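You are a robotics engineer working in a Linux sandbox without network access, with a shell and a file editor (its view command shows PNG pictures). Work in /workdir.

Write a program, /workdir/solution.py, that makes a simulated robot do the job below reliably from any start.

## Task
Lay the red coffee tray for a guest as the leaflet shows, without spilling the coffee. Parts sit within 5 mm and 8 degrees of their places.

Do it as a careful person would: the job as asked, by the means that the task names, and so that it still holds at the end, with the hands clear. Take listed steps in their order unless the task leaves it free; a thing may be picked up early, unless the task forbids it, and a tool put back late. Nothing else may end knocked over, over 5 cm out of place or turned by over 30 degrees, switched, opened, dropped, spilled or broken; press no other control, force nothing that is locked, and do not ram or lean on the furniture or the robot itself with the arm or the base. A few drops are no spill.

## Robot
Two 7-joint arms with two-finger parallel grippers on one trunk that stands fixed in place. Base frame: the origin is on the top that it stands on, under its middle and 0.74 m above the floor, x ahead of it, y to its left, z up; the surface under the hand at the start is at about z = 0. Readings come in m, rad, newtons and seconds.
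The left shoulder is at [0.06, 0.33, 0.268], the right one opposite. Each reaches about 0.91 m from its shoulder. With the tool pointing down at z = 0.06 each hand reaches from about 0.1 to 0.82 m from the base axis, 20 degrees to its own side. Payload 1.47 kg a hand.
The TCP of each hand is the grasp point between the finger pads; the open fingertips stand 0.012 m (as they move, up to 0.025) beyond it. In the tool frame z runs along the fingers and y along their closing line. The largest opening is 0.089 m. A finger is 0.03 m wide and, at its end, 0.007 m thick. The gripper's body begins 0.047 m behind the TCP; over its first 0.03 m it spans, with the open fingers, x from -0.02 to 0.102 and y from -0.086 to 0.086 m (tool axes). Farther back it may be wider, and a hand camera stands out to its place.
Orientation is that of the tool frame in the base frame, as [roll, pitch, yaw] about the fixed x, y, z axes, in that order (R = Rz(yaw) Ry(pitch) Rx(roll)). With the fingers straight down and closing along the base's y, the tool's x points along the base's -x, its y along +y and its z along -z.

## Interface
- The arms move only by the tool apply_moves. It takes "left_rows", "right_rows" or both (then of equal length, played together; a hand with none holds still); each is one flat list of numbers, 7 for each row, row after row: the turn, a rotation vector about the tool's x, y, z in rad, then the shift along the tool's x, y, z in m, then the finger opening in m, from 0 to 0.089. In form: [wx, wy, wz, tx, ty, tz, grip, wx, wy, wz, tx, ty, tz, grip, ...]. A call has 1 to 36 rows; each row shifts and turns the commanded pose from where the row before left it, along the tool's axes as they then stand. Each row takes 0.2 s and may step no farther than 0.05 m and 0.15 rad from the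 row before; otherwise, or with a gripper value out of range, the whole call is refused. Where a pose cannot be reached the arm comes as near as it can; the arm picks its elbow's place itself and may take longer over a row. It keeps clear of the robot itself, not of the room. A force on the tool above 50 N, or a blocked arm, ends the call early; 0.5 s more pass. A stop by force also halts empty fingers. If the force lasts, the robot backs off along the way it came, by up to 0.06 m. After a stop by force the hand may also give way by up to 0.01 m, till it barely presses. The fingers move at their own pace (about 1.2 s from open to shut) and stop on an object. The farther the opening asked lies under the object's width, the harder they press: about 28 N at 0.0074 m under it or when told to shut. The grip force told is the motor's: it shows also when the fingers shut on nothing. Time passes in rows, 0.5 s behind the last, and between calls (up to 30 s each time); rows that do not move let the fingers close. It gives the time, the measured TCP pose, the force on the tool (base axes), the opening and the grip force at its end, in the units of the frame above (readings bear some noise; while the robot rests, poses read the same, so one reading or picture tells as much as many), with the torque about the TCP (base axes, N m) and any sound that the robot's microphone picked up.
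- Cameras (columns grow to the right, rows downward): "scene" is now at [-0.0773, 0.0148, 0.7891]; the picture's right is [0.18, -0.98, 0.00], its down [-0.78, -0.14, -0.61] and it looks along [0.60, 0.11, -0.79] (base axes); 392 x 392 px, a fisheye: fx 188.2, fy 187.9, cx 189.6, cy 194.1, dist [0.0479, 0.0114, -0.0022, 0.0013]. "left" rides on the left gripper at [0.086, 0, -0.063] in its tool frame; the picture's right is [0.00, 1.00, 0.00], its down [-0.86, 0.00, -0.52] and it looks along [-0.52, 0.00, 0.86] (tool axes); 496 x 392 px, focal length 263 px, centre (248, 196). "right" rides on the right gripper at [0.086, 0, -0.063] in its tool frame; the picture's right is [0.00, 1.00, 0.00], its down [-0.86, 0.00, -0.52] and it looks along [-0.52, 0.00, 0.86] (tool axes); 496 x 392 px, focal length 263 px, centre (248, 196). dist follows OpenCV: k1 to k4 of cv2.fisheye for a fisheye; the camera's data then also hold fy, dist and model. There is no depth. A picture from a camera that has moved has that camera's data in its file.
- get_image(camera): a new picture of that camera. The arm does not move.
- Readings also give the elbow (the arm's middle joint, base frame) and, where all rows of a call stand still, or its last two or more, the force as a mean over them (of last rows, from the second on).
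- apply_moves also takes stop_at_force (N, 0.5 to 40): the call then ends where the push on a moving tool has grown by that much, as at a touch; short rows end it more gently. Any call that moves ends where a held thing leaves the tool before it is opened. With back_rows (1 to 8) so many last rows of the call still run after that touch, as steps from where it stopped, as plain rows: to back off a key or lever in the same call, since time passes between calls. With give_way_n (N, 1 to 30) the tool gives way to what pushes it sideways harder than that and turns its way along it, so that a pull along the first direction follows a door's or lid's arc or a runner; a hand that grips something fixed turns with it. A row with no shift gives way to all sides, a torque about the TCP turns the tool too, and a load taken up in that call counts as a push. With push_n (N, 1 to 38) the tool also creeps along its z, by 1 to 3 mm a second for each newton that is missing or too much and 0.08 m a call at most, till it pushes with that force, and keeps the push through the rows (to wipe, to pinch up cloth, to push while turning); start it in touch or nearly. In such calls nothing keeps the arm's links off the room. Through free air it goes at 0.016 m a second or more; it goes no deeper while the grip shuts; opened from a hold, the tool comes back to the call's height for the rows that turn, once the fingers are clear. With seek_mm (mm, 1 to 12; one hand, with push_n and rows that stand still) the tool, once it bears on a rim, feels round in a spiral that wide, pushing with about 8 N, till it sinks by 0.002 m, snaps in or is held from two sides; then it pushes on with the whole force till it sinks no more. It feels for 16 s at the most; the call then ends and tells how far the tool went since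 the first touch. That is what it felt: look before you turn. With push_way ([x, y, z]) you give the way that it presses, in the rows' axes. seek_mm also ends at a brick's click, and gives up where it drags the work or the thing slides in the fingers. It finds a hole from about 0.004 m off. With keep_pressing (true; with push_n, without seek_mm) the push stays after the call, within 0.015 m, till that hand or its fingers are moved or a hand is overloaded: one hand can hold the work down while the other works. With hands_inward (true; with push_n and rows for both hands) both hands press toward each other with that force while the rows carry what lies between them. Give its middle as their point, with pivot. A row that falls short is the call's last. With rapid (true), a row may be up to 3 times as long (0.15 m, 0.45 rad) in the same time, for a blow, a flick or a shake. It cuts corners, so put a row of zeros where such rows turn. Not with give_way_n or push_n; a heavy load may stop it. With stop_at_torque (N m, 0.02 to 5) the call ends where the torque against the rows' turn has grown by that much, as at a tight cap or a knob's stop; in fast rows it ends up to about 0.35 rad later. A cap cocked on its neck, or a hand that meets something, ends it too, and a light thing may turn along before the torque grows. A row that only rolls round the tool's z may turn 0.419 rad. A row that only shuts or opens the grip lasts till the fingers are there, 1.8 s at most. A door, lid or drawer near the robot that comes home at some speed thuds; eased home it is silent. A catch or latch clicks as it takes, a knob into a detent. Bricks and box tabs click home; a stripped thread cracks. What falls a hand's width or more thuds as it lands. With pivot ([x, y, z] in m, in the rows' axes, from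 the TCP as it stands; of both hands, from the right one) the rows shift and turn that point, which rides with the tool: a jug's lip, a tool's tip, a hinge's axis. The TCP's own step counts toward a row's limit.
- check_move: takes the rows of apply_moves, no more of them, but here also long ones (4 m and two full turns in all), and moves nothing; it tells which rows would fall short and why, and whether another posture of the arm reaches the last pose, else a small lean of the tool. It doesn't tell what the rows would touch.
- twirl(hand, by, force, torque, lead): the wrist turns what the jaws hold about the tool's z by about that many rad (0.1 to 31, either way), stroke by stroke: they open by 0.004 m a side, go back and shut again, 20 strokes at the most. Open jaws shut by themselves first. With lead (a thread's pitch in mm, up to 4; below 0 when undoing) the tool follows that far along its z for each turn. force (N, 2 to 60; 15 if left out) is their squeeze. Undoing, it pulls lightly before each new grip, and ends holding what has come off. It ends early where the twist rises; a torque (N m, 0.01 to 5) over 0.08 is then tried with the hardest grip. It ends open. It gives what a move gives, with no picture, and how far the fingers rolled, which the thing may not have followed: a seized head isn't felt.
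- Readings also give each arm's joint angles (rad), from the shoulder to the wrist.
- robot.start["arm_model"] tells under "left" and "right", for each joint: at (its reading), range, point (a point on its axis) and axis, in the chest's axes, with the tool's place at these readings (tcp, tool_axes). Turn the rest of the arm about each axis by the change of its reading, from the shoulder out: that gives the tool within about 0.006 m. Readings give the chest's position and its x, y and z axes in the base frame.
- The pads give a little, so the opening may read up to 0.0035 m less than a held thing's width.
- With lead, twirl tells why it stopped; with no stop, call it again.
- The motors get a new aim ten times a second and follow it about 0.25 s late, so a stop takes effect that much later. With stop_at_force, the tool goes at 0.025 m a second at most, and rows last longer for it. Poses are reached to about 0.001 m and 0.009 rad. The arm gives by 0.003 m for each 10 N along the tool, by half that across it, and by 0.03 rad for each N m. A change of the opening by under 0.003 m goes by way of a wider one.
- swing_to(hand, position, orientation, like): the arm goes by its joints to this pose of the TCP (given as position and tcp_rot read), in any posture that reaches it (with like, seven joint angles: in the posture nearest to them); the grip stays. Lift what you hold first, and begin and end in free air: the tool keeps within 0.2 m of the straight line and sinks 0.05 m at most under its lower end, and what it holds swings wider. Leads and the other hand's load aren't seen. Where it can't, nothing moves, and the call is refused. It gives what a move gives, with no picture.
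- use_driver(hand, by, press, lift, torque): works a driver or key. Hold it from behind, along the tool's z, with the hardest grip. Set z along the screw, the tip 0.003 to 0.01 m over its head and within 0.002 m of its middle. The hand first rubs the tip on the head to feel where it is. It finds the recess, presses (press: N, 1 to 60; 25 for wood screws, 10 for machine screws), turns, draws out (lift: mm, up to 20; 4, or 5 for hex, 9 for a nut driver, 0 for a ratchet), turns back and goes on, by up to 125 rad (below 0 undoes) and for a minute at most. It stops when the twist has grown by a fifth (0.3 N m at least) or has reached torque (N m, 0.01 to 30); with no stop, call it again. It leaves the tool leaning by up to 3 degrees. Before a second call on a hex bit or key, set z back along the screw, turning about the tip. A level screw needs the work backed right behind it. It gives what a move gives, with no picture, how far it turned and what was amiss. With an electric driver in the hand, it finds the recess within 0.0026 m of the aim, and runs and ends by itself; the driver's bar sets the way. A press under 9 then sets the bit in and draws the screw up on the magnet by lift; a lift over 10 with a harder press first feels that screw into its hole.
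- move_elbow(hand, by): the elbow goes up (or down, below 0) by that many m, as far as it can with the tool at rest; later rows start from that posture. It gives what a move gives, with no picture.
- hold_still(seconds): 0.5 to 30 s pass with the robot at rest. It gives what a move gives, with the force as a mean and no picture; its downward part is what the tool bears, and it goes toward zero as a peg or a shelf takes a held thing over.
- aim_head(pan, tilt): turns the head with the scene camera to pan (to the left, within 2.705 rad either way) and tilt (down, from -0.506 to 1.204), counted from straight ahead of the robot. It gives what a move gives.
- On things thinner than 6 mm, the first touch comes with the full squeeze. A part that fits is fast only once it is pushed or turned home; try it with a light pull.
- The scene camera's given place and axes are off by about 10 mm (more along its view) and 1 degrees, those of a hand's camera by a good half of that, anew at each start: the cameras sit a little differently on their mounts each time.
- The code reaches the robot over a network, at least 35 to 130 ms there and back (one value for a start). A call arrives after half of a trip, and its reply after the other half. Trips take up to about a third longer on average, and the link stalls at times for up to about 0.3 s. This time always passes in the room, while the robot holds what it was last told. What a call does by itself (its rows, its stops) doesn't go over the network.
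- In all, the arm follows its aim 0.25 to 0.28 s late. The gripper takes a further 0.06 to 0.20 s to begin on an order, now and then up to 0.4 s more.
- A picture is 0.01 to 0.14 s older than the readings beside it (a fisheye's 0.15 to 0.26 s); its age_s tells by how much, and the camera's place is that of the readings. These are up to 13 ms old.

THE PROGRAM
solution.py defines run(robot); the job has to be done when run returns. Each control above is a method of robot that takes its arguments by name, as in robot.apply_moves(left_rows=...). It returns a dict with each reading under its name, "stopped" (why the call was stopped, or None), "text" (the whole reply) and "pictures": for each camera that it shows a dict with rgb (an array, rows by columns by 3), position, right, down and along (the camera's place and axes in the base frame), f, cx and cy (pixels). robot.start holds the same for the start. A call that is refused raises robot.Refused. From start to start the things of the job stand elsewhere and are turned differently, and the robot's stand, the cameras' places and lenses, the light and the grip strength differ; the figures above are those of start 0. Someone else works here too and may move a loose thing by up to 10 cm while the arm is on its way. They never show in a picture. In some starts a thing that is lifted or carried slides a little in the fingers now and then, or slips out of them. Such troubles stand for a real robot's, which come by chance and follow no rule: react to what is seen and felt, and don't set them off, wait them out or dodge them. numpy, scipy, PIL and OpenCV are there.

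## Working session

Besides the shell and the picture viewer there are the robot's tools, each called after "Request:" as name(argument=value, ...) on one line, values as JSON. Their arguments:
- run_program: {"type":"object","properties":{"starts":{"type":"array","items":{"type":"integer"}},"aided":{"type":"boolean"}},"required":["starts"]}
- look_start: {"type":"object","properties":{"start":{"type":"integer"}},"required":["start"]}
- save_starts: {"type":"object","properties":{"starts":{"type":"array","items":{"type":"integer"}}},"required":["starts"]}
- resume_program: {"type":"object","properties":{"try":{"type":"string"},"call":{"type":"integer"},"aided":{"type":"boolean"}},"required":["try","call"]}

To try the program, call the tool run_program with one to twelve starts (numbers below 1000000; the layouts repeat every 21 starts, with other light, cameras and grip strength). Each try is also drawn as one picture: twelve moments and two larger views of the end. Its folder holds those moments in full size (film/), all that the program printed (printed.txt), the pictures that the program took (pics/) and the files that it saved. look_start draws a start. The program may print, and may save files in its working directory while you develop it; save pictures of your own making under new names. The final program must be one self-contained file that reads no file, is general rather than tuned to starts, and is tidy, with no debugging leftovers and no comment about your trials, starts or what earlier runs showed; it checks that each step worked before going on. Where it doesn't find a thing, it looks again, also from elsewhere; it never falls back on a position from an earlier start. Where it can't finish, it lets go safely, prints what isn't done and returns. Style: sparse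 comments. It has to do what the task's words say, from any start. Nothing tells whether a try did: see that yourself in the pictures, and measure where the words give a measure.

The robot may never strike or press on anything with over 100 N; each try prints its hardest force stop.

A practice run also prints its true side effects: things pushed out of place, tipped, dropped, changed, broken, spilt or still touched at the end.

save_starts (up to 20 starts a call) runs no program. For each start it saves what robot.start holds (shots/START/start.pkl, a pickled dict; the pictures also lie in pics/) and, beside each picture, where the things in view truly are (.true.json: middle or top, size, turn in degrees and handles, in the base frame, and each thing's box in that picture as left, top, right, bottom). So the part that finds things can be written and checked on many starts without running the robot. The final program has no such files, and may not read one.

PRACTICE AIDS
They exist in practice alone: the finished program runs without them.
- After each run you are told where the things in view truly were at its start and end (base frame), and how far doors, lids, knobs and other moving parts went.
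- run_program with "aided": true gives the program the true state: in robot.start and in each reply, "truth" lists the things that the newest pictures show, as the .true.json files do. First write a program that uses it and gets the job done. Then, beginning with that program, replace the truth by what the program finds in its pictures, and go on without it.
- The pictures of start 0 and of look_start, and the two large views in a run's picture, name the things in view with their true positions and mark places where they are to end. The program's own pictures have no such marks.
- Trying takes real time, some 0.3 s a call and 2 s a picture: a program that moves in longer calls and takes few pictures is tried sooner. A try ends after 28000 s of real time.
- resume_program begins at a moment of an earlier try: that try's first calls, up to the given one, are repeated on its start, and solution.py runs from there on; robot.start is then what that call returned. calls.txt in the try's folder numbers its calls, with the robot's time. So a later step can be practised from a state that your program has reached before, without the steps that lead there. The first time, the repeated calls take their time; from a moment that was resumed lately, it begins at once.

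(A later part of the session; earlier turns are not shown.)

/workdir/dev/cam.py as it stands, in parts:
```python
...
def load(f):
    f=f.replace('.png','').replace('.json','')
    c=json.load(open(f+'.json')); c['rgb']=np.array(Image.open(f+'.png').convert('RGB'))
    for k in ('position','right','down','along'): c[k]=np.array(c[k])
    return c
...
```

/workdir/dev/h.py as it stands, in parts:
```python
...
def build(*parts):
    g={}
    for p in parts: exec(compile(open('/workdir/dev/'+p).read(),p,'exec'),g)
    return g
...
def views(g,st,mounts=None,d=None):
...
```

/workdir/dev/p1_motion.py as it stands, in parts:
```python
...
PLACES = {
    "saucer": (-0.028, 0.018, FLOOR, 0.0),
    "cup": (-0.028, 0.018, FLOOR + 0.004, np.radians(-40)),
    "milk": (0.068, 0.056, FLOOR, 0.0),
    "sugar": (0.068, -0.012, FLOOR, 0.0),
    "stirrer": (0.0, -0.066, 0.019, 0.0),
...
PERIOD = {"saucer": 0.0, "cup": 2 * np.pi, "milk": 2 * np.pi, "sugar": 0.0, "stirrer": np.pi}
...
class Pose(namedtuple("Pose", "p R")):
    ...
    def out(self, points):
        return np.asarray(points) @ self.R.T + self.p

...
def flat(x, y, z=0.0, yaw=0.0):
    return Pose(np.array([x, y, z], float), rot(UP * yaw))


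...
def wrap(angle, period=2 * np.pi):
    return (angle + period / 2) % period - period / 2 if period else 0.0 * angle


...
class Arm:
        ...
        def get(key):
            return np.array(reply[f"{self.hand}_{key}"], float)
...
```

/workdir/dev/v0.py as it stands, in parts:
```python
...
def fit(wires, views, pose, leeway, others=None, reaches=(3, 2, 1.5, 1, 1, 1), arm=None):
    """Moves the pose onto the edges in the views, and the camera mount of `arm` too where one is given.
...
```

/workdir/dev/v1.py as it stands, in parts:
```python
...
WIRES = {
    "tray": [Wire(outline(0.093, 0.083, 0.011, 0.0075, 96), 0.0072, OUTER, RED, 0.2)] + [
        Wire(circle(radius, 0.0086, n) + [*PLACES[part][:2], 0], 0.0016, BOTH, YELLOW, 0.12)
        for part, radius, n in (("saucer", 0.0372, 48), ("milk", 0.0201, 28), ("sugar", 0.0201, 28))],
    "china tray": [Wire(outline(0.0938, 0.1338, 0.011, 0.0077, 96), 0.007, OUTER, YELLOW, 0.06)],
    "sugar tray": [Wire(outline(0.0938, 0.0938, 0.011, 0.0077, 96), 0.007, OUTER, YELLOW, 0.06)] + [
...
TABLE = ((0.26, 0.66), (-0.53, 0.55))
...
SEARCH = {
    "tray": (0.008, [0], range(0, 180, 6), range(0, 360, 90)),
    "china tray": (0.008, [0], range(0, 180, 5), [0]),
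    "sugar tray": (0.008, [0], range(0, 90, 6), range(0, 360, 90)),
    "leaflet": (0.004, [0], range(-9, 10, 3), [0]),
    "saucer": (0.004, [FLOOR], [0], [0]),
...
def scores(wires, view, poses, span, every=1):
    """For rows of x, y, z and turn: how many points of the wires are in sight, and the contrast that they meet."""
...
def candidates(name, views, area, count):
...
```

```bash
cd /workdir; cat >> dev/v1.py <<'EOF'


def leeway(name, shift=0.01):
    """How far each of x, y, z, roll, pitch and yaw is expected to be off."""
    if name not in PLACES:
        return [shift, shift, 0, 0, 0, 0.1]
    tilt = {"saucer": 0.05, "cup": 0.03, "stirrer": 0.01}.get(name, 0.01)
    return [shift, shift, 0.003, tilt, tilt, 0.1 if PERIOD[name] else 0]


def support(shares):
    seen, met = shares.sum(0)
    return met / (seen + 0.15)


def identify(name, views, pose, others):
    """Fits the thing from a rough place, trying its turns; returns the pose and how well it is borne out."""
    wires, turns = WIRES[name], np.radians(SEARCH[name][3])
    pose, shares = fit(wires[:1], views, pose, leeway(name), others, (5, 3, 2, 1.5))
    if support(shares) < 0.3:
        return pose, 0.0
    if len(turns) > 1:
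        poses = np.column_stack([np.tile(pose.p, (len(turns), 1)), pose.yaw + turns])
        seen, met = sum(scores(wires[1:], view, poses, 0.002) for view in views).T
        pose = pose @ flat(0, 0, 0, turns[np.argmax(met / (seen + 0.3))])
    pose, shares = fit(wires, views, pose, leeway(name), others)
    return pose, support(shares)


def find(name, views, others, area=TABLE):
    found = [identify(name, views, pose, others) for pose in candidates(name, views, area, 4)]
    return sorted(found, key=lambda item: -item[1])
EOF
cat > /tmp/shape.py <<'EOF'
import sys,time; sys.path.insert(0,'/workdir/dev')
from h import *
g=build('p1_motion.py','p0_dev.py','v0.py','v1.py'); globals().update(g)
M=pickle.load(open('/workdir/dev/mounts.pkl','rb'))
def each(starts=range(20)):
    for st in starts: yield st,views(g,st,M[st])[0]
EOF
cat > /tmp/cand.py <<'EOF'
import sys,time; sys.path.insert(0,'/tmp')
from shape import *
R={n:[] for n in sys.argv[1:]}; T=dict.fromkeys(R,0)
for st,V in each():
    truth=[v for v in V if v.tag=='leaflet'][0].truth
    for name in R:
        t0=time.time()
        U=[v for v in V if v.tag==('leaflet' if name=='leaflet' else 'survey')]
        t=truth[name]; others={k:p for k,p in truth.items() if k in('cup','saucer') and k!=name} if name=='china tray' else None
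        C=find(name,U,others,((0.2,0.36),(-0.14,0.14)) if name=='leaflet' else TABLE)
        good=[c for c in C if np.hypot(*(c[0].p-t.p)[:2])<0.008]; bad=[c for c in C if np.hypot(*(c[0].p-t.p)[:2])>=0.008]
        per={'china tray':np.pi}.get(name,PERIOD.get(name,2*np.pi))
        e=np.r_[(good[0][0].p-t.p)*1000,np.degrees(wrap(good[0][0].yaw-t.yaw,per)),np.degrees(good[0][0].tilt),good[0][1]] if good else np.r_[0,0,0,0,0,0]
        R[name].append(np.r_[e,bad[0][1] if bad else 0]); T[name]+=time.time()-t0
for name,r in R.items():
    r=np.array(r); print(name,f'{T[name]/20:.1f}s rms',np.sqrt((r[:,:5]**2).mean(0)).round(2),'max',abs(r[:,:5]).max(0).round(1)); print('  good',*r[:,5].round(2)); print('  bad ',*r[:,6].round(2))
    if abs(r[:,3]).max()>3: print('  yaw',*r[:,3].round(0))
EOF
export OMP_NUM_THREADS=1 OPENBLAS_NUM_THREADS=1; python3 /tmp/cand.py tray "china tray" "sugar tray" leaflet saucer > /tmp/a.txt & python3 /tmp/cand.py  cup milk sugar; wait; cat /tmp/a.txt
```

```text
cup 0.5s rms [0.67 0.5  0.96 0.34 0.66] max [1.3 1.  2.  0.7 1.1]
  good 0.91 0.83 0.93 0.87 0.92 0.93 0.93 0.92 0.93 0.89 0.88 0.92 0.93 0.88 0.93 0.83 0.9 0.93 0.93 0.93
  bad  0.0 0.0 0.0 0.0 0.0 0.0 0.0 0.0 0.0 0.0 0.0 0.0 0.0 0.0 0.0 0.0 0.0 0.0 0.0 0.0
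milk 1.2s rms [ 0.75  0.82  1.55 40.7   0.16] max [  1.8   2.2   4.7 178.6   0.4]
  good 0.92 0.91 0.91 0.93 0.86 0.62 0.92 0.85 0.87 0.88 0.95 0.89 0.93 0.93 0.92 0.95 0.91 0.87 0.87 0.82
  bad  0.38 0.44 0.37 0.23 0.25 0.39 0.39 0.37 0.29 0.24 0.43 0.39 0.0 0.38 0.37 0.33 0.31 0.39 0.0 0.39
  yaw -0.0 -1.0 -1.0 1.0 -0.0 -179.0 1.0 0.0 -35.0 3.0 1.0 1.0 1.0 0.0 2.0 0.0 -0.0 -1.0 -2.0 0.0
sugar 1.1s rms [0.81 0.62 1.07 0.   0.17] max [1.6 1.8 2.9 0.  0.3]
  good 0.83 0.82 0.0 0.88 0.7 0.74 0.85 0.64 0.77 0.57 0.76 0.8 0.86 0.74 0.75 0.75 0.91 0.91 0.71 0.87
  bad  0.31 0.51 0.45 0.36 0.52 0.36 0.82 0.0 0.0 0.66 0.0 0.74 0.47 0.0 0.62 0.37 0.56 0.83 0.59 0.35
tray 1.3s rms [0.28 0.36 0.   0.36 0.  ] max [0.5 0.6 0.  0.7 0. ]
  good 0.9 0.83 0.86 0.9 0.86 0.85 0.9 0.9 0.9 0.9 0.85 0.87 0.85 0.88 0.84 0.87 0.89 0.87 0.87 0.85
  bad  0.24 0.24 0.0 0.07 0.0 0.33 0.34 0.25 0.0 0.18 0.15 0.0 0.24 0.18 0.24 0.17 0.18 0.0 0.28 0.18
china tray 1.4s rms [0.79 0.32 0.   0.29 0.  ] max [1.6 0.6 0.  0.6 0. ]
  good 0.9 0.84 0.89 0.89 0.92 0.9 0.89 0.87 0.91 0.88 0.88 0.9 0.93 0.86 0.84 0.85 0.86 0.89 0.87 0.89
  bad  0.78 0.52 0.66 0.62 0.65 0.63 0.68 0.72 0.77 0.77 0.8 0.68 0.63 0.8 0.59 0.8 0.65 0.65 0.75 0.64
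sugar tray 0.7s rms [0.98 0.48 0.   0.3  0.  ] max [2.1 1.1 0.  0.6 0. ]
  good 0.79 0.72 0.81 0.84 0.79 0.81 0.79 0.78 0.84 0.7 0.81 0.8 0.75 0.83 0.76 0.82 0.81 0.81 0.81 0.82
  bad  0.54 0.49 0.51 0.53 0.55 0.55 0.52 0.44 0.59 0.44 0.49 0.51 0.57 0.48 0.56 0.49 0.52 0.51 0.51 0.48
leaflet 0.1s rms [0.8  0.93 0.   0.36 0.  ] max [1.5 1.9 0.  0.6 0. ]
  good 0.87 0.87 0.84 0.87 0.87 0.87 0.87 0.87 0.87 0.87 0.87 0.87 0.87 0.87 0.87 0.87 0.85 0.87 0.87 0.87
  bad  0.0 0.0 0.0 0.0 0.0 0.0 0.0 0.0 0.0 0.0 0.0 0.0 0.0 0.0 0.0 0.0 0.0 0.0 0.0 0.0
saucer 0.3s rms [0.84 0.43 0.57 0.   0.91] max [1.9 0.8 1.6 0.  2.6]
  good 0.9 0.91 0.94 0.92 0.9 0.91 0.92 0.9 0.9 0.91 0.91 0.91 0.91 0.92 0.89 0.91 0.9 0.89 0.91 0.92
  bad  0.0 0.0 0.0 0.0 0.0 0.0 0.0 0.0 0.0 0.0 0.0 0.0 0.0 0.0 0.26 0.0 0.0 0.0 0.0 0.0
```

```bash
cd /workdir; wc -l dev/*.py; cat dev/p1_motion.py
```

```text
   33 dev/cam.py
   12 dev/data.py
   39 dev/h.py
   17 dev/kin.py
   27 dev/lib0.py
   73 dev/lib1.py
   19 dev/mont.py
   38 dev/p0_dev.py
  301 dev/p1_motion.py
  234 dev/p3_job_aided.py
  132 dev/v0.py
  126 dev/v1.py
 1051 total
"""Lays the red coffee tray as its leaflet shows: saucer, cup, milk pot, sugar pot, stirrer."""
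from collections import namedtuple

import cv2
import numpy as np
from scipy import ndimage, optimize
from scipy.spatial.transform import Rotation

UP = np.array([0.0, 0.0, 1.0])
FLOOR = 0.005
OPEN = 0.089

# The leaflet's view from above, in the tray's frame: x, y, height of the foot, turn.
PLACES = {
    "saucer": (-0.028, 0.018, FLOOR, 0.0),
    "cup": (-0.028, 0.018, FLOOR + 0.004, np.radians(-40)),
    "milk": (0.068, 0.056, FLOOR, 0.0),
    "sugar": (0.068, -0.012, FLOOR, 0.0),
    "stirrer": (0.0, -0.066, 0.019, 0.0),
}
# Turn after which a part looks the same again; 0 for a round one.
PERIOD = {"saucer": 0.0, "cup": 2 * np.pi, "milk": 2 * np.pi, "sugar": 0.0, "stirrer": np.pi}
ROUND = {"saucer": (0.065, 0.020), "cup": (0.042, 0.069), "milk": (0.017, 0.048), "sugar": (0.017, 0.034)}
TRAYS = {"tray": (0.100, 0.090), "china tray": (0.100, 0.140), "sugar tray": (0.100, 0.100)}
RESTS = {"tray": -0.066, "sugar tray": -0.055}
LEAFLET = (0.21, 0.306, np.radians(30))  # half width, length of the face, lean


class Trouble(Exception):
    pass


class Pose(namedtuple("Pose", "p R")):
    def __matmul__(self, other):
        return Pose(self.p + self.R @ other.p, self.R @ other.R)

    def inverse(self):
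        return Pose(-self.R.T @ self.p, self.R.T)

    def out(self, points):
        return np.asarray(points) @ self.R.T + self.p

    def into(self, points):
        return (np.asarray(points) - self.p) @ self.R

    def shifted(self, by):
        return Pose(self.p + by, self.R)

    def at_height(self, z):
        return self.shifted(UP * (z - self.p[2]))

    @property
    def yaw(self):
        return np.arctan2(self.R[1, 0], self.R[0, 0])

    @property
    def tilt(self):
        return np.arccos(np.clip(self.R[2, 2], -1, 1))


def rot(v):
    return cv2.Rodrigues(np.asarray(v, float))[0]


def rotvec(R):
    return Rotation.from_matrix(R).as_rotvec()


def flat(x, y, z=0.0, yaw=0.0):
    return Pose(np.array([x, y, z], float), rot(UP * yaw))


def pointing_down(yaw, lean=0.0):
    return rot(UP * yaw) @ np.diag([1.0, -1.0, -1.0]) @ rot([0, -lean, 0])


def wrap(angle, period=2 * np.pi):
    return (angle + period / 2) % period - period / 2 if period else 0.0 * angle


def circle(radius, z, n):
    a = np.arange(n) * 2 * np.pi / n
    return np.column_stack([radius * np.cos(a), radius * np.sin(a), np.full(n, z)])


def line(a, b, shares, turn=None):
    """Poses on the way from a to b; turn is the rotation vector in base axes."""
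    turn = rotvec(b.R @ a.R.T) if turn is None else turn
    rest = rotvec(b.R @ (rot(turn) @ a.R).T)
    return [Pose(a.p + s * (b.p - a.p), rot(s * rest) @ rot(s * turn) @ a.R) for s in shares]


# ---------------------------------------------------------------- clearances

def tip(width):
    """How far the fingertips stand beyond the TCP at this opening."""
    return np.sqrt(0.055 ** 2 - (width / 2 - 0.009) ** 2) - 0.030


def hand_shape(width):
    """Spheres (x, y, z, radius) in the tool frame that cover fingers, body and camera."""
    w, t = width / 2, tip(width)
    half = [(x, w + y, t - z, 0) for x in (-0.016, -0.008, 0, 0.008, 0.016)
            for y, z in ((0, 0), (0.007, 0), (0.012, 0.011), (0.012, 0.02), (0.012, 0.03), (0.017, 0.04))]
    half += [(x, w + y, t - z, 0) for x in (-0.012, 0.012)
             for y, z in ((0.025, 0.047), (0.034, 0.054), (0.042, 0.06), (0.05, 0.066))]
    half += [(x * s, y, z, 0) for s in (-1, 0, 1) for y in (0.0, 0.027, 0.053)
             for x, z in ((0.028, -0.048), (0.034, -0.09), (0.037, -0.14))]
    half += [(-0.056, 0.016, -0.083, 0), (-0.056, 0.016, -0.122, 0)]
    middle = [(0.09, 0, -0.074, 0.022), (0.06, 0, -0.105, 0.012), (0, 0, -0.19, 0.055), (0, 0, -0.25, 0.055)]
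    return np.array(half + [(x, -y, z, r) for x, y, z, r in half] + middle)


def part_shape(name):
    if name == "stirrer":
        return np.column_stack([np.linspace(-0.07, 0.07, 15), np.zeros((15, 2))])
    radius, height = ROUND[name]
    foot = {"saucer": 0.033, "cup": 0.03}.get(name, radius)
    points = [circle(foot, 0, 12), circle(radius, height, 24), circle((foot + radius) / 2, height / 2, 16)]
    return np.vstack(points + ([[0.067, 0, 0.045], [0.05, 0, 0.018]] if name == "cup" else []))


def outside(a, b):
    return np.hypot(np.maximum(a, 0), np.maximum(b, 0)) + np.minimum(np.maximum(a, b), 0)


def off_box(x, y, half_x, half_y, corner=0.0):
    return outside(abs(x) - half_x + corner, abs(y) - half_y + corner) - corner


def distance(points, things):
    """Distance of each point from the table, the walls and the given things."""
    d = np.minimum(points[:, 2], np.minimum(points[:, 0] + 0.17, points[:, 1] + 0.59))
    for name, pose in things.items():
        x, y, z = pose.into(points).T
        if name in TRAYS:
            edge = off_box(x, y, *TRAYS[name], 0.015)
            d = np.minimum(d, np.minimum(outside(edge, z - FLOOR), outside(abs(edge + 0.004) - 0.004, z - 0.012)))
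        if name in RESTS:
            d = np.minimum(d, outside(off_box(abs(x) - 0.035, y - RESTS[name], 0.004, 0.011), z - 0.026))
        if name == "tray":
            for part, radius in (("saucer", 0.037), ("milk", 0.02), ("sugar", 0.02)):
                ring = abs(np.hypot(x - PLACES[part][0], y - PLACES[part][1]) - radius) - 0.002
                d = np.minimum(d, outside(ring, z - 0.009))
        if name in ROUND:
            d = np.minimum(d, outside(np.hypot(x, y) - ROUND[name][0], z - ROUND[name][1]))
        if name == "cup":
            d = np.minimum(d, outside(off_box(x - 0.05, y, 0.018, 0.007), z - 0.061))
        if name == "stirrer":
            d = np.minimum(d, outside(off_box(x, y, 0.07, 0.003), z - 0.002))
        if name == "leaflet":
            half, length, lean = LEAFLET
            face = np.maximum(x * np.cos(lean) + z * np.sin(lean), -x - 0.2)
            behind = np.hypot(np.maximum(abs(x + length * np.sin(lean)) - 0.01, 0), z - length * np.cos(lean))
            over = z - length * np.cos(lean) > np.maximum(x + length * np.sin(lean), 0) * np.tan(lean)
            d = np.minimum(d, outside(np.where(over, behind, face), abs(y) - half))
    return d


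def gap(spheres, poses, things):
    points = np.vstack([pose.out(spheres[:, :3]) for pose in poses])
    radii = np.tile(spheres[:, 3], len(poses)) if spheres.shape[1] > 3 else 0.0
    return (distance(points, things) - radii).min()


# ---------------------------------------------------------------- arms

class Arm:
    def __init__(self, robot, hand):
        self.robot, self.hand = robot, hand
        model = robot.start["arm_model"][hand]
        chest = np.array(robot.start["chest position"])
        self.at, self.range = np.array(model["at"]), np.array(model["range"])
        self.points = np.array(model["point"]) + chest
        self.axes = np.array([a / np.linalg.norm(a) for a in np.array(model["axis"])])
        self.tool = Pose(np.array(model["tcp"]) + chest, np.array(model["tool_axes"]).T)
        self.sense = np.sign(self.axes[0, 2])
        self.side = np.sign(self.points[0, 1])
        self.grip = OPEN
        self.read(robot.start)
        self.aim = self.pose

    def read(self, reply):
        def get(key):
            return np.array(reply[f"{self.hand}_{key}"], float)
        self.pose = Pose(get("position"), Rotation.from_euler("xyz", get("tcp_rot")).as_matrix())
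        self.joints, self.width, self.force = get("joint angles"), float(get("width")), get("wrist_force")
        self.stopped = reply.get("stopped")
        trace(self, reply)  # DEV

    def forward(self, q):
        R, shift = np.eye(3), np.zeros(3)
        points, axes = np.empty((7, 3)), np.empty((7, 3))
        for i in range(7):
            points[i], axes[i] = R @ self.points[i] + shift, R @ self.axes[i]
            R = R @ rot(self.axes[i] * (q[i] - self.at[i]))
            shift = points[i] - R @ self.points[i]
        return points, axes, Pose(shift, R) @ self.tool

    def solve(self, pose, q, first=0):
        """Joints for the pose by least change from q; joints before `first` stay."""
        q = np.array(q, float)
        for _ in range(40):
            points, axes, now = self.forward(q)
            miss = np.r_[pose.p - now.p, 0.3 * cv2.Rodrigues(pose.R @ now.R.T)[0].ravel()]
            if np.linalg.norm(miss) < 1e-3:
                return q
            J = np.vstack([np.cross(axes, now.p - points).T, 0.3 * axes.T])[:, first:]
            step = J.T @ np.linalg.solve(J @ J.T + 1e-4 * np.eye(6), miss)
            q[first:] += step * min(1.0, 0.4 / abs(step).max())
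        return None

    def posture(self, pose):
        """Elbow-up joints for the pose. The left shoulder's bulge is kept turned away from the middle."""
        wrist = pose.p - 0.25 * pose.R[:, 2] - self.points[0]
        bearing = np.arctan2(wrist[1], wrist[0]) * self.sense
        first = max(bearing, 0.5) if self.side > 0 else bearing
        q = np.array([first, 0.1, bearing - first, 1.8, 0.0, 1.3, 0.0])
        rest = self.forward(q)[2].R.T @ pose.R
        q[6] = np.arctan2(rest[1, 0] - rest[0, 1], rest[0, 0] + rest[1, 1]) * self.sense
        q = self.solve(pose, q, first=1)
        if q is not None:
            q[6] = wrap(q[6])
        return q

    def ease(self, q, things):
        """Above 0 where the posture is clear of things, joint limits and singular poses."""
        if q is None:
            return -1.0
        points, axes, _ = self.forward(q)
        shoulder, elbow, wrist = points[1], points[3], points[5]
        upper = (points[2] - shoulder) / np.linalg.norm(points[2] - shoulder)
        spheres = [(*(shoulder + upper * s - axes[1] * 0.085), 0.045) for s in (0.0, 0.05, 0.1, 0.14)]
        spheres += [(*(shoulder + upper * s), 0.05) for s in (0.1, 0.15, 0.2, 0.25)]
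        spheres += [(*(elbow + (wrist - elbow) * s), 0.075) for s in (0.0, 0.25, 0.5, 0.75, 1.0)]
        spheres = np.array(spheres)
        room = (distance(spheres[:, :3], things) - spheres[:, 3]).min()
        limits = np.minimum(q - self.range[:, 0], self.range[:, 1] - q).min() - 0.15
        return min(room, 0.1 * limits, 0.1 * (q[3] - 0.7), 0.1 * (q[5] - 0.25))

    def rehearse(self, q, poses, things):
        """The least ease on the way through the poses."""
        least = self.ease(q, things)
        for pose in poses:
            if least < -0.02:
                break
            q = self.solve(pose, q)
            least = min(least, self.ease(q, things))
        return least

    def swing(self, pose):
        q = self.posture(pose)
        if q is None:
            raise Trouble(f"the {self.hand} arm cannot reach {pose.p.round(2)}")
        angles = Rotation.from_matrix(pose.R).as_euler("xyz")
        try:
            self.read(self.robot.swing_to(hand=self.hand, position=pose.p.tolist(),
                                          orientation=angles.tolist(), like=q.tolist()))
        except self.robot.Refused as why:
            raise Trouble(f"the {self.hand} arm finds no way: {why}")
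        self.aim = self.pose if self.stopped else pose
        if self.stopped:
            raise Trouble(self.stopped)

    def play(self, poses, **options):
        """Runs through the poses, a row each; false where the robot stopped early."""
        for first in range(0, len(poses), 36):
            rows = []
            for pose in poses[first:first + 36]:
                step = self.aim.inverse() @ pose
                rows += [*rotvec(step.R), *step.p, self.grip]
                self.aim = pose
            self.read(self.robot.apply_moves(**{f"{self.hand}_rows": [float(v) for v in rows]}, **options))
            if self.stopped:
                self.aim = self.pose
                return False
        return True

    def move(self, pose, step=0.04, turn=None):
        """A straight move that starts and ends softly."""
        angle = np.linalg.norm(rotvec(pose.R @ self.aim.R.T) if turn is None else turn)
        n = int(np.ceil(1.57 * max(np.linalg.norm(pose.p - self.aim.p) / step, angle / 0.14, 0.1)))
        return self.play(line(self.aim, pose, (1 - np.cos(np.linspace(0, np.pi, n + 1)[1:])) / 2, turn))

    def feel(self, pose, force, step=0.003):
        """A slow straight move that ends at a touch; true where it met nothing."""
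        n = int(np.ceil(np.linalg.norm(pose.p - self.aim.p) / step)) + 1
        return self.play(line(self.aim, pose, np.linspace(0, 1, n + 1)[1:]), stop_at_force=force)

    def set_grip(self, width):
        self.grip = width
        self.play([self.aim])

    def settle(self, pose, point=(0.0, 0.0, 0.0), within=0.0005):
        """Brings a point of the tool to where it lies in the pose; returns what the aim had to add."""
        for _ in range(4):
            miss = pose.out(point) - self.pose.out(point)
            if np.linalg.norm(miss[:2]) < within and abs(miss[2]) < 2 * within:
                break
            self.play([self.aim.shifted(0.8 * np.clip(miss, -0.005, 0.005))])
        return self.aim.p - pose.p
```

```bash
cd /workdir; cat dev/p0_dev.py dev/p3_job_aided.py
```

```text
# dev helpers
import pickle, sys, time
LOG = {"shots": [], "truth": {}, "lines": []}
NAMES = {"coffee tray": "tray", "guest saucer": "saucer", "guest cup": "cup", "little milk pot": "milk", "little sugar pot": "sugar",
         "birch stirrer": "stirrer", "china tray": "china tray", "sugar tray": "sugar tray", "coffee service leaflet": "leaflet"}
np.set_printoptions(precision=4, suppress=True, linewidth=200)
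def note_truth(reply):
    for t in reply.get("truth") or []:
        if t["name"] in NAMES:
            LOG["truth"][NAMES[t["name"]]] = t
def true_pose(name, t=None):
    t = t or LOG["truth"].get(name)
    if t is None: return None
    c, yaw = np.array(t["centre"]), np.radians(t["yaw"])
    if name == "leaflet":
        return flat(c[0], c[1], 0, yaw - np.pi / 2) @ flat(0.0965, 0)
    p = flat(c[0], c[1], c[2] - t["size"][2] / 2, yaw)
    return p @ flat(-0.0125, 0) if name == "cup" else p
def dbg(*a):
    LOG["lines"].append(" ".join(str(x) for x in a))
def trace(arm, reply):
    note_truth(reply)
    if not hasattr(arm, "aim"): return
    f = sys._getframe(2); who = []
    while f and len(who) < 3: who.append(f.f_code.co_name); f = f.f_back
    held = LOG.get("now"); t = LOG["truth"].get(held)
    extra = [l for l in reply["text"].split("\n") if "sound" in l or "hear" in l or "micro" in l]
    dbg(f"{reply['t']:6.1f} {arm.hand[0]} {'<'.join(who):38s} p{arm.pose.p} e{((arm.pose.p - arm.aim.p) * 1000).round(1)} q{arm.joints.round(2)} F{arm.force} w{arm.width} g{reply[arm.hand + '_grasp_force']}",
        (t["centre"], t["yaw"], t["tilt"]) if t else "", (reply.get("stopped") or "")[:150], *extra)
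def trace_shot(arm, reply, tag):
    note_truth(reply)
    LOG["shots"].append(dict(tag=tag, hand=arm.hand, p=arm.pose.p, R=arm.pose.R, width=arm.width, truth=dict(LOG["truth"])))
    dbg(f"       picture {len(LOG['shots']) - 1} {tag}")
def finish():
    pickle.dump(LOG["shots"], open("shots.pkl", "wb"))
    open("log.txt", "w").write("\n".join(LOG["lines"]) + "\n")


# ---------------------------------------------------------------- grasps

Plan = namedtuple("Plan", "arm grasp pick place turn height")
# Opening to come with, opening to let go, width of the part where it is held.
JAWS = {"saucer": (0.017, 0.018, 0.004), "cup": (OPEN, OPEN, 0.084), "milk": (0.054, 0.046, 0.034),
        "sugar": (0.054, 0.046, 0.034), "stirrer": (0.02, 0.014, 0.006)}
TIPS_OVER_FOOT = {"cup": 0.041, "milk": 0.013, "sugar": 0.011, "stirrer": -0.004}
PINCH = np.radians(43)


def grasps(name):
    """Tool poses in the part's frame; those of one list can stand in for each other by the part's symmetry."""
    turns = np.radians(np.arange(0, 360, 10))
    if name == "saucer":
        along, across = -np.array([np.cos(PINCH), 0, np.sin(PINCH)]), np.array([-np.sin(PINCH), 0, np.cos(PINCH)])
        p = np.array([0.064, 0, 0.0185]) + along * (0.012 - tip(0.004)) + across * 0.003
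        rolls = [np.column_stack([np.cross(y, along), y, along]) for y in (across, -across)]
        return [[flat(0, 0, 0, a) @ Pose(p, R) for a in turns] for R in rolls]
    reach = tip(JAWS[name][2])
    if name == "stirrer":
        leaning = [rot([lean, 0, 0]) @ pointing_down(0) for lean in np.radians([0, 12, -12])]
        return [[flat(0, 0, 0, a) @ Pose(UP * 0.001 - R[:, 2] * (reach - 0.005), R) for a in (0, np.pi)]
                for R in leaning]
    poses = [Pose(UP * (TIPS_OVER_FOOT[name] + reach), pointing_down(a)) for a in turns]
    if name == "cup":
        poses = [g for g in poses if abs(g.R[0, 1]) < 0.55]
    return [poses] if name == "sugar" else [[g] for g in poses]


def backed_off(name, pose):
    return pose.shifted(-0.022 * pose.R[:, 2]) if name == "saucer" else pose


class Job:
    def __init__(self, robot):
        self.robot = robot
        self.arms = [Arm(robot, "left"), Arm(robot, "right")]
        self.things = {}

    def shot(self, arm, tag):
        r = self.robot.get_image(camera=arm.hand)
        trace_shot(arm, r, tag)

    def others(self, name):
        return {k: v for k, v in self.things.items() if k != name}

    def travel(self, arm, pose):
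        if arm.aim.p[2] < 0.15:
            arm.move(arm.aim.at_height(0.16))
        if pose.p[2] < 0.15:
            arm.swing(pose.at_height(0.16))
            arm.move(pose)
        else:
            arm.swing(pose)

    def park(self, arm):
        self.travel(arm, Pose(np.array([0.40, 0.02 + 0.44 * arm.side, 0.3]), pointing_down(0)))

    def use(self, arm):
        for other in self.arms:
            if other is not arm and other.aim.p[1] * other.side < 0.41 or other is not arm and other.aim.p[2] < 0.29:
                self.park(other)

    def over(self, arm, point, yaw, height, slant=0.35, lean=0.0):
        R = pointing_down(yaw, lean)
        camera = point + UP * height + rot(UP * yaw)[:, 0] * height * np.tan(slant)
        return Pose(camera - R @ [0.086, 0, -0.063], R)

    def bearing(self, arm, point):
        d = point - arm.points[0]
        return np.arctan2(d[1], d[0])

    def rate(self, arm, name, pose, room):
        """0 to 1: how freely hand and arm can stand at a grasp or a setting down."""
        q = arm.posture(pose) if room > 0 else None
        return min(room, arm.ease(q, self.others(name)) / 0.03, 1.0), q

    def room(self, name, pose, width):
        shape, things = hand_shape(width), self.others(name)
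        if name == "saucer":
            low = shape[:, 2] > -0.047
            poses = [pose, backed_off(name, pose)]
            return min((gap(shape[low], [p.shifted(UP * 0.005) for p in poses], things) - 0.002) / 0.003,
                       gap(shape[~low], poses, things) / 0.012)
        return gap(shape, [pose, pose.shifted(UP * 0.01)], things) / 0.01

    def way(self, name, grasp, a, b, turn):
        """The lowest height at which hand and part pass over everything from a to b."""
        part = grasp.inverse().out(part_shape(name))
        load = np.vstack([hand_shape(JAWS[name][2]), np.column_stack([part, np.zeros(len(part))])])
        things = self.others(name)
        extra = 0.022 if name == "saucer" else 0.0
        for z in max(a.p[2], b.p[2]) + np.arange(0.016, 0.12, 0.005):
            if gap(load, line(a.at_height(z), b.at_height(z), np.linspace(0, 1, 40), turn), things) > 0.012:
                return z + extra
        return None

    def plan(self, name, goal):
        options = []
        for group in grasps(name):
            picks = [(g, self.things[name] @ g) for g in group]
            picks = [(g, p, self.room(name, p, JAWS[name][0])) for g, p in picks]
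            places = [(goal @ g, self.room(name, goal @ g, JAWS[name][1])) for g in group]
            for arm in self.arms:
                ends = [(p, *self.rate(arm, name, p, room)) for p, room in places]
                for g, pick, room in picks:
                    first, q0 = self.rate(arm, name, pick, room)
                    for place, last, q1 in ends:
                        if min(first, last) > 0:
                            turn = np.arctan2(*(place.R @ pick.R.T)[[1, 0], 0])
                            worth = min(first, last) + 0.1 * (first + last) - 0.03 * abs(q1 - q0).sum() - 0.02 * max(abs(q0[6]), abs(q1[6]))
                            worth -= 0.3 * abs(g.R[0, 1]) * (name == "cup")
                            options.append((worth, arm, g, pick, place, turn, q0, first, last))
        for worth, arm, g, pick, place, turn, q0, first, last in sorted(options, key=lambda o: -o[0])[:60]:
            for angle in (turn, turn - np.copysign(2 * np.pi, turn)):
                z = self.way(name, g, pick, place, UP * angle)
                if z is None:
                    continue
                poses = line(pick.at_height(z), place.at_height(z), np.linspace(0, 1, 16), UP * angle)
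                ease = arm.rehearse(q0, poses + [place], self.others(name))
                if ease > 0.004:
                    dbg("plan", name, arm.hand, len(options), np.round([worth, first, last, ease, angle, z], 3), q0.round(2))
                    return Plan(arm, g, pick, place, angle, z)
        raise Trouble(f"no way to carry the {name}")

    def lay(self, name):
        LOG["now"] = name
        goal = self.things["tray"] @ flat(*PLACES[name])
        if name == "cup":
            goal = goal.shifted((self.things["saucer"].p - goal.p) * [1, 1, 0])
        self.things[name] = true_pose(name)
        for _ in range(3):
            plan = self.plan(name, goal)
            arm = plan.arm
            self.use(arm)
            wide, loose, held = JAWS[name]
            if name == "saucer":
                arm.grip = OPEN
                self.travel(arm, self.over(arm, self.things[name].p, self.bearing(arm, self.things[name].p) + 2.2, 0.2))
                self.shot(arm, "saucer top")
            start = backed_off(name, plan.pick)
            self.travel(arm, start.shifted(UP * 0.09))
            self.shot(arm, name + " hover")
            seen = true_pose(name)
            moved = np.linalg.norm(seen.p - self.things[name].p) > 0.003
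            self.things[name] = seen
            if not moved:
                break
            print(name, "moved")
        arm.grip = wide
        top = 0.0 if name in ("saucer", "stirrer") else ROUND[name][1] - TIPS_OVER_FOOT[name]
        near = start.shifted(UP * (top + 0.012))
        arm.move(near)
        arm.set_grip(wide)
        bias = arm.settle(near)
        self.shot(arm, name + " near")
        if name == "saucer":
            arm.feel(start.shifted(bias), 6)
            bias = arm.settle(start)
        arm.feel(plan.pick.shifted(bias), 6, 0.005)
        arm.set_grip(0.0)
        grasp = self.things[name].inverse() @ arm.pose
        self.shot(arm, name + " held0")
        arm.move(arm.aim.at_height(plan.height), 0.012)
        self.shot(arm, name + " held1")
        place = Pose(plan.place.p, plan.place.R) @ (plan.grasp.inverse() @ Pose(grasp.p, plan.grasp.R))
        arm.move(place.at_height(plan.height), 0.022 if name == "cup" else 0.03, UP * plan.turn)
        self.shot(arm, name + " held2")
        low = place.shifted(UP * (0.03 if name == "saucer" else 0.01))
        arm.move(low, 0.012)
        bias = arm.settle(low, grasp.inverse().p)
        if name == "saucer":
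            arm.feel(place.shifted(bias), 9)
        elif name == "stirrer":
            arm.feel(place.shifted(bias + UP * 0.0005), 3, 0.002)
        else:
            arm.feel(place.shifted(bias - UP * 0.008), 3 if name != "cup" else 5, 0.0015)
        arm.set_grip(loose)
        if name == "saucer":
            arm.move(backed_off(name, arm.aim), 0.006)
        arm.move(arm.aim.shifted(UP * (top + 0.012)), 0.01)
        self.shot(arm, name + " left")
        arm.grip = OPEN if name != "stirrer" else loose
        arm.move(arm.aim.shifted(UP * 0.06))
        arm.grip = OPEN
        if name == "saucer":
            self.travel(arm, self.over(arm, goal.p, self.bearing(arm, goal.p) + 1.2, 0.2))
        self.shot(arm, name + " check")
        self.things[name] = true_pose(name)
        off = goal.inverse() @ self.things[name]
        print(name, arm.hand, "off", (off.p * 1000).round(1), round(np.degrees(wrap(off.yaw, PERIOD[name])), 1), LOG["truth"][name]["tilt"])

    def run(self):
        for arm in self.arms:
            for x, y, yaw in ((0.40, 0.33, np.pi + 0.25 * arm.side), (0.42, 0.12, np.pi + 0.1 * arm.side)):
                self.travel(arm, Pose(np.array([x, y * arm.side, 0.27]), pointing_down(yaw + (0.1 if y > 0.3 else 0) * arm.side)))
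                self.shot(arm, "survey")
            self.things = {n: true_pose(n) for n in LOG["truth"]}
            tray = self.things["tray"].p
            b = self.bearing(arm, tray)
            if arm.side > 0:
                self.park(self.arms[1])
            for turn, height, lean in ((2.5 * arm.side, 0.27, 0), (1.2 * arm.side, 0.19, 0), (0, 0.27, 0), (-1.6 * arm.side, 0.23, -0.25)):
                pose = self.over(arm, tray, b + turn, height, 0.35 + lean, lean)
                e = arm.ease(arm.posture(pose), self.things)
                if e < 0:
                    print("skip view", arm.hand, turn, e); continue
                self.travel(arm, pose)
                self.shot(arm, "calib")
            if arm.side < 0:
                self.travel(arm, Pose(np.array([0.43, -0.02, 0.24]), pointing_down(0, 0.45)))
                self.shot(arm, "leaflet")
            else:
                self.park(arm)
        self.things = {n: true_pose(n) for n in LOG["truth"]}
        lf = self.things["leaflet"]
        for name in PLACES:
            self.lay(name)
        arm = self.arms[0]
        self.use(arm)
        tray = self.things["tray"].p
        self.travel(arm, self.over(arm, tray, self.bearing(arm, tray) + 1.2, 0.27))
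        self.shot(arm, "final")
        self.park(arm)
        print("leaflet moved", (true_pose("leaflet").p - lf.p).round(3))


def run(robot):
    try:
        Job(robot).run()
    finally:
        finish()
```

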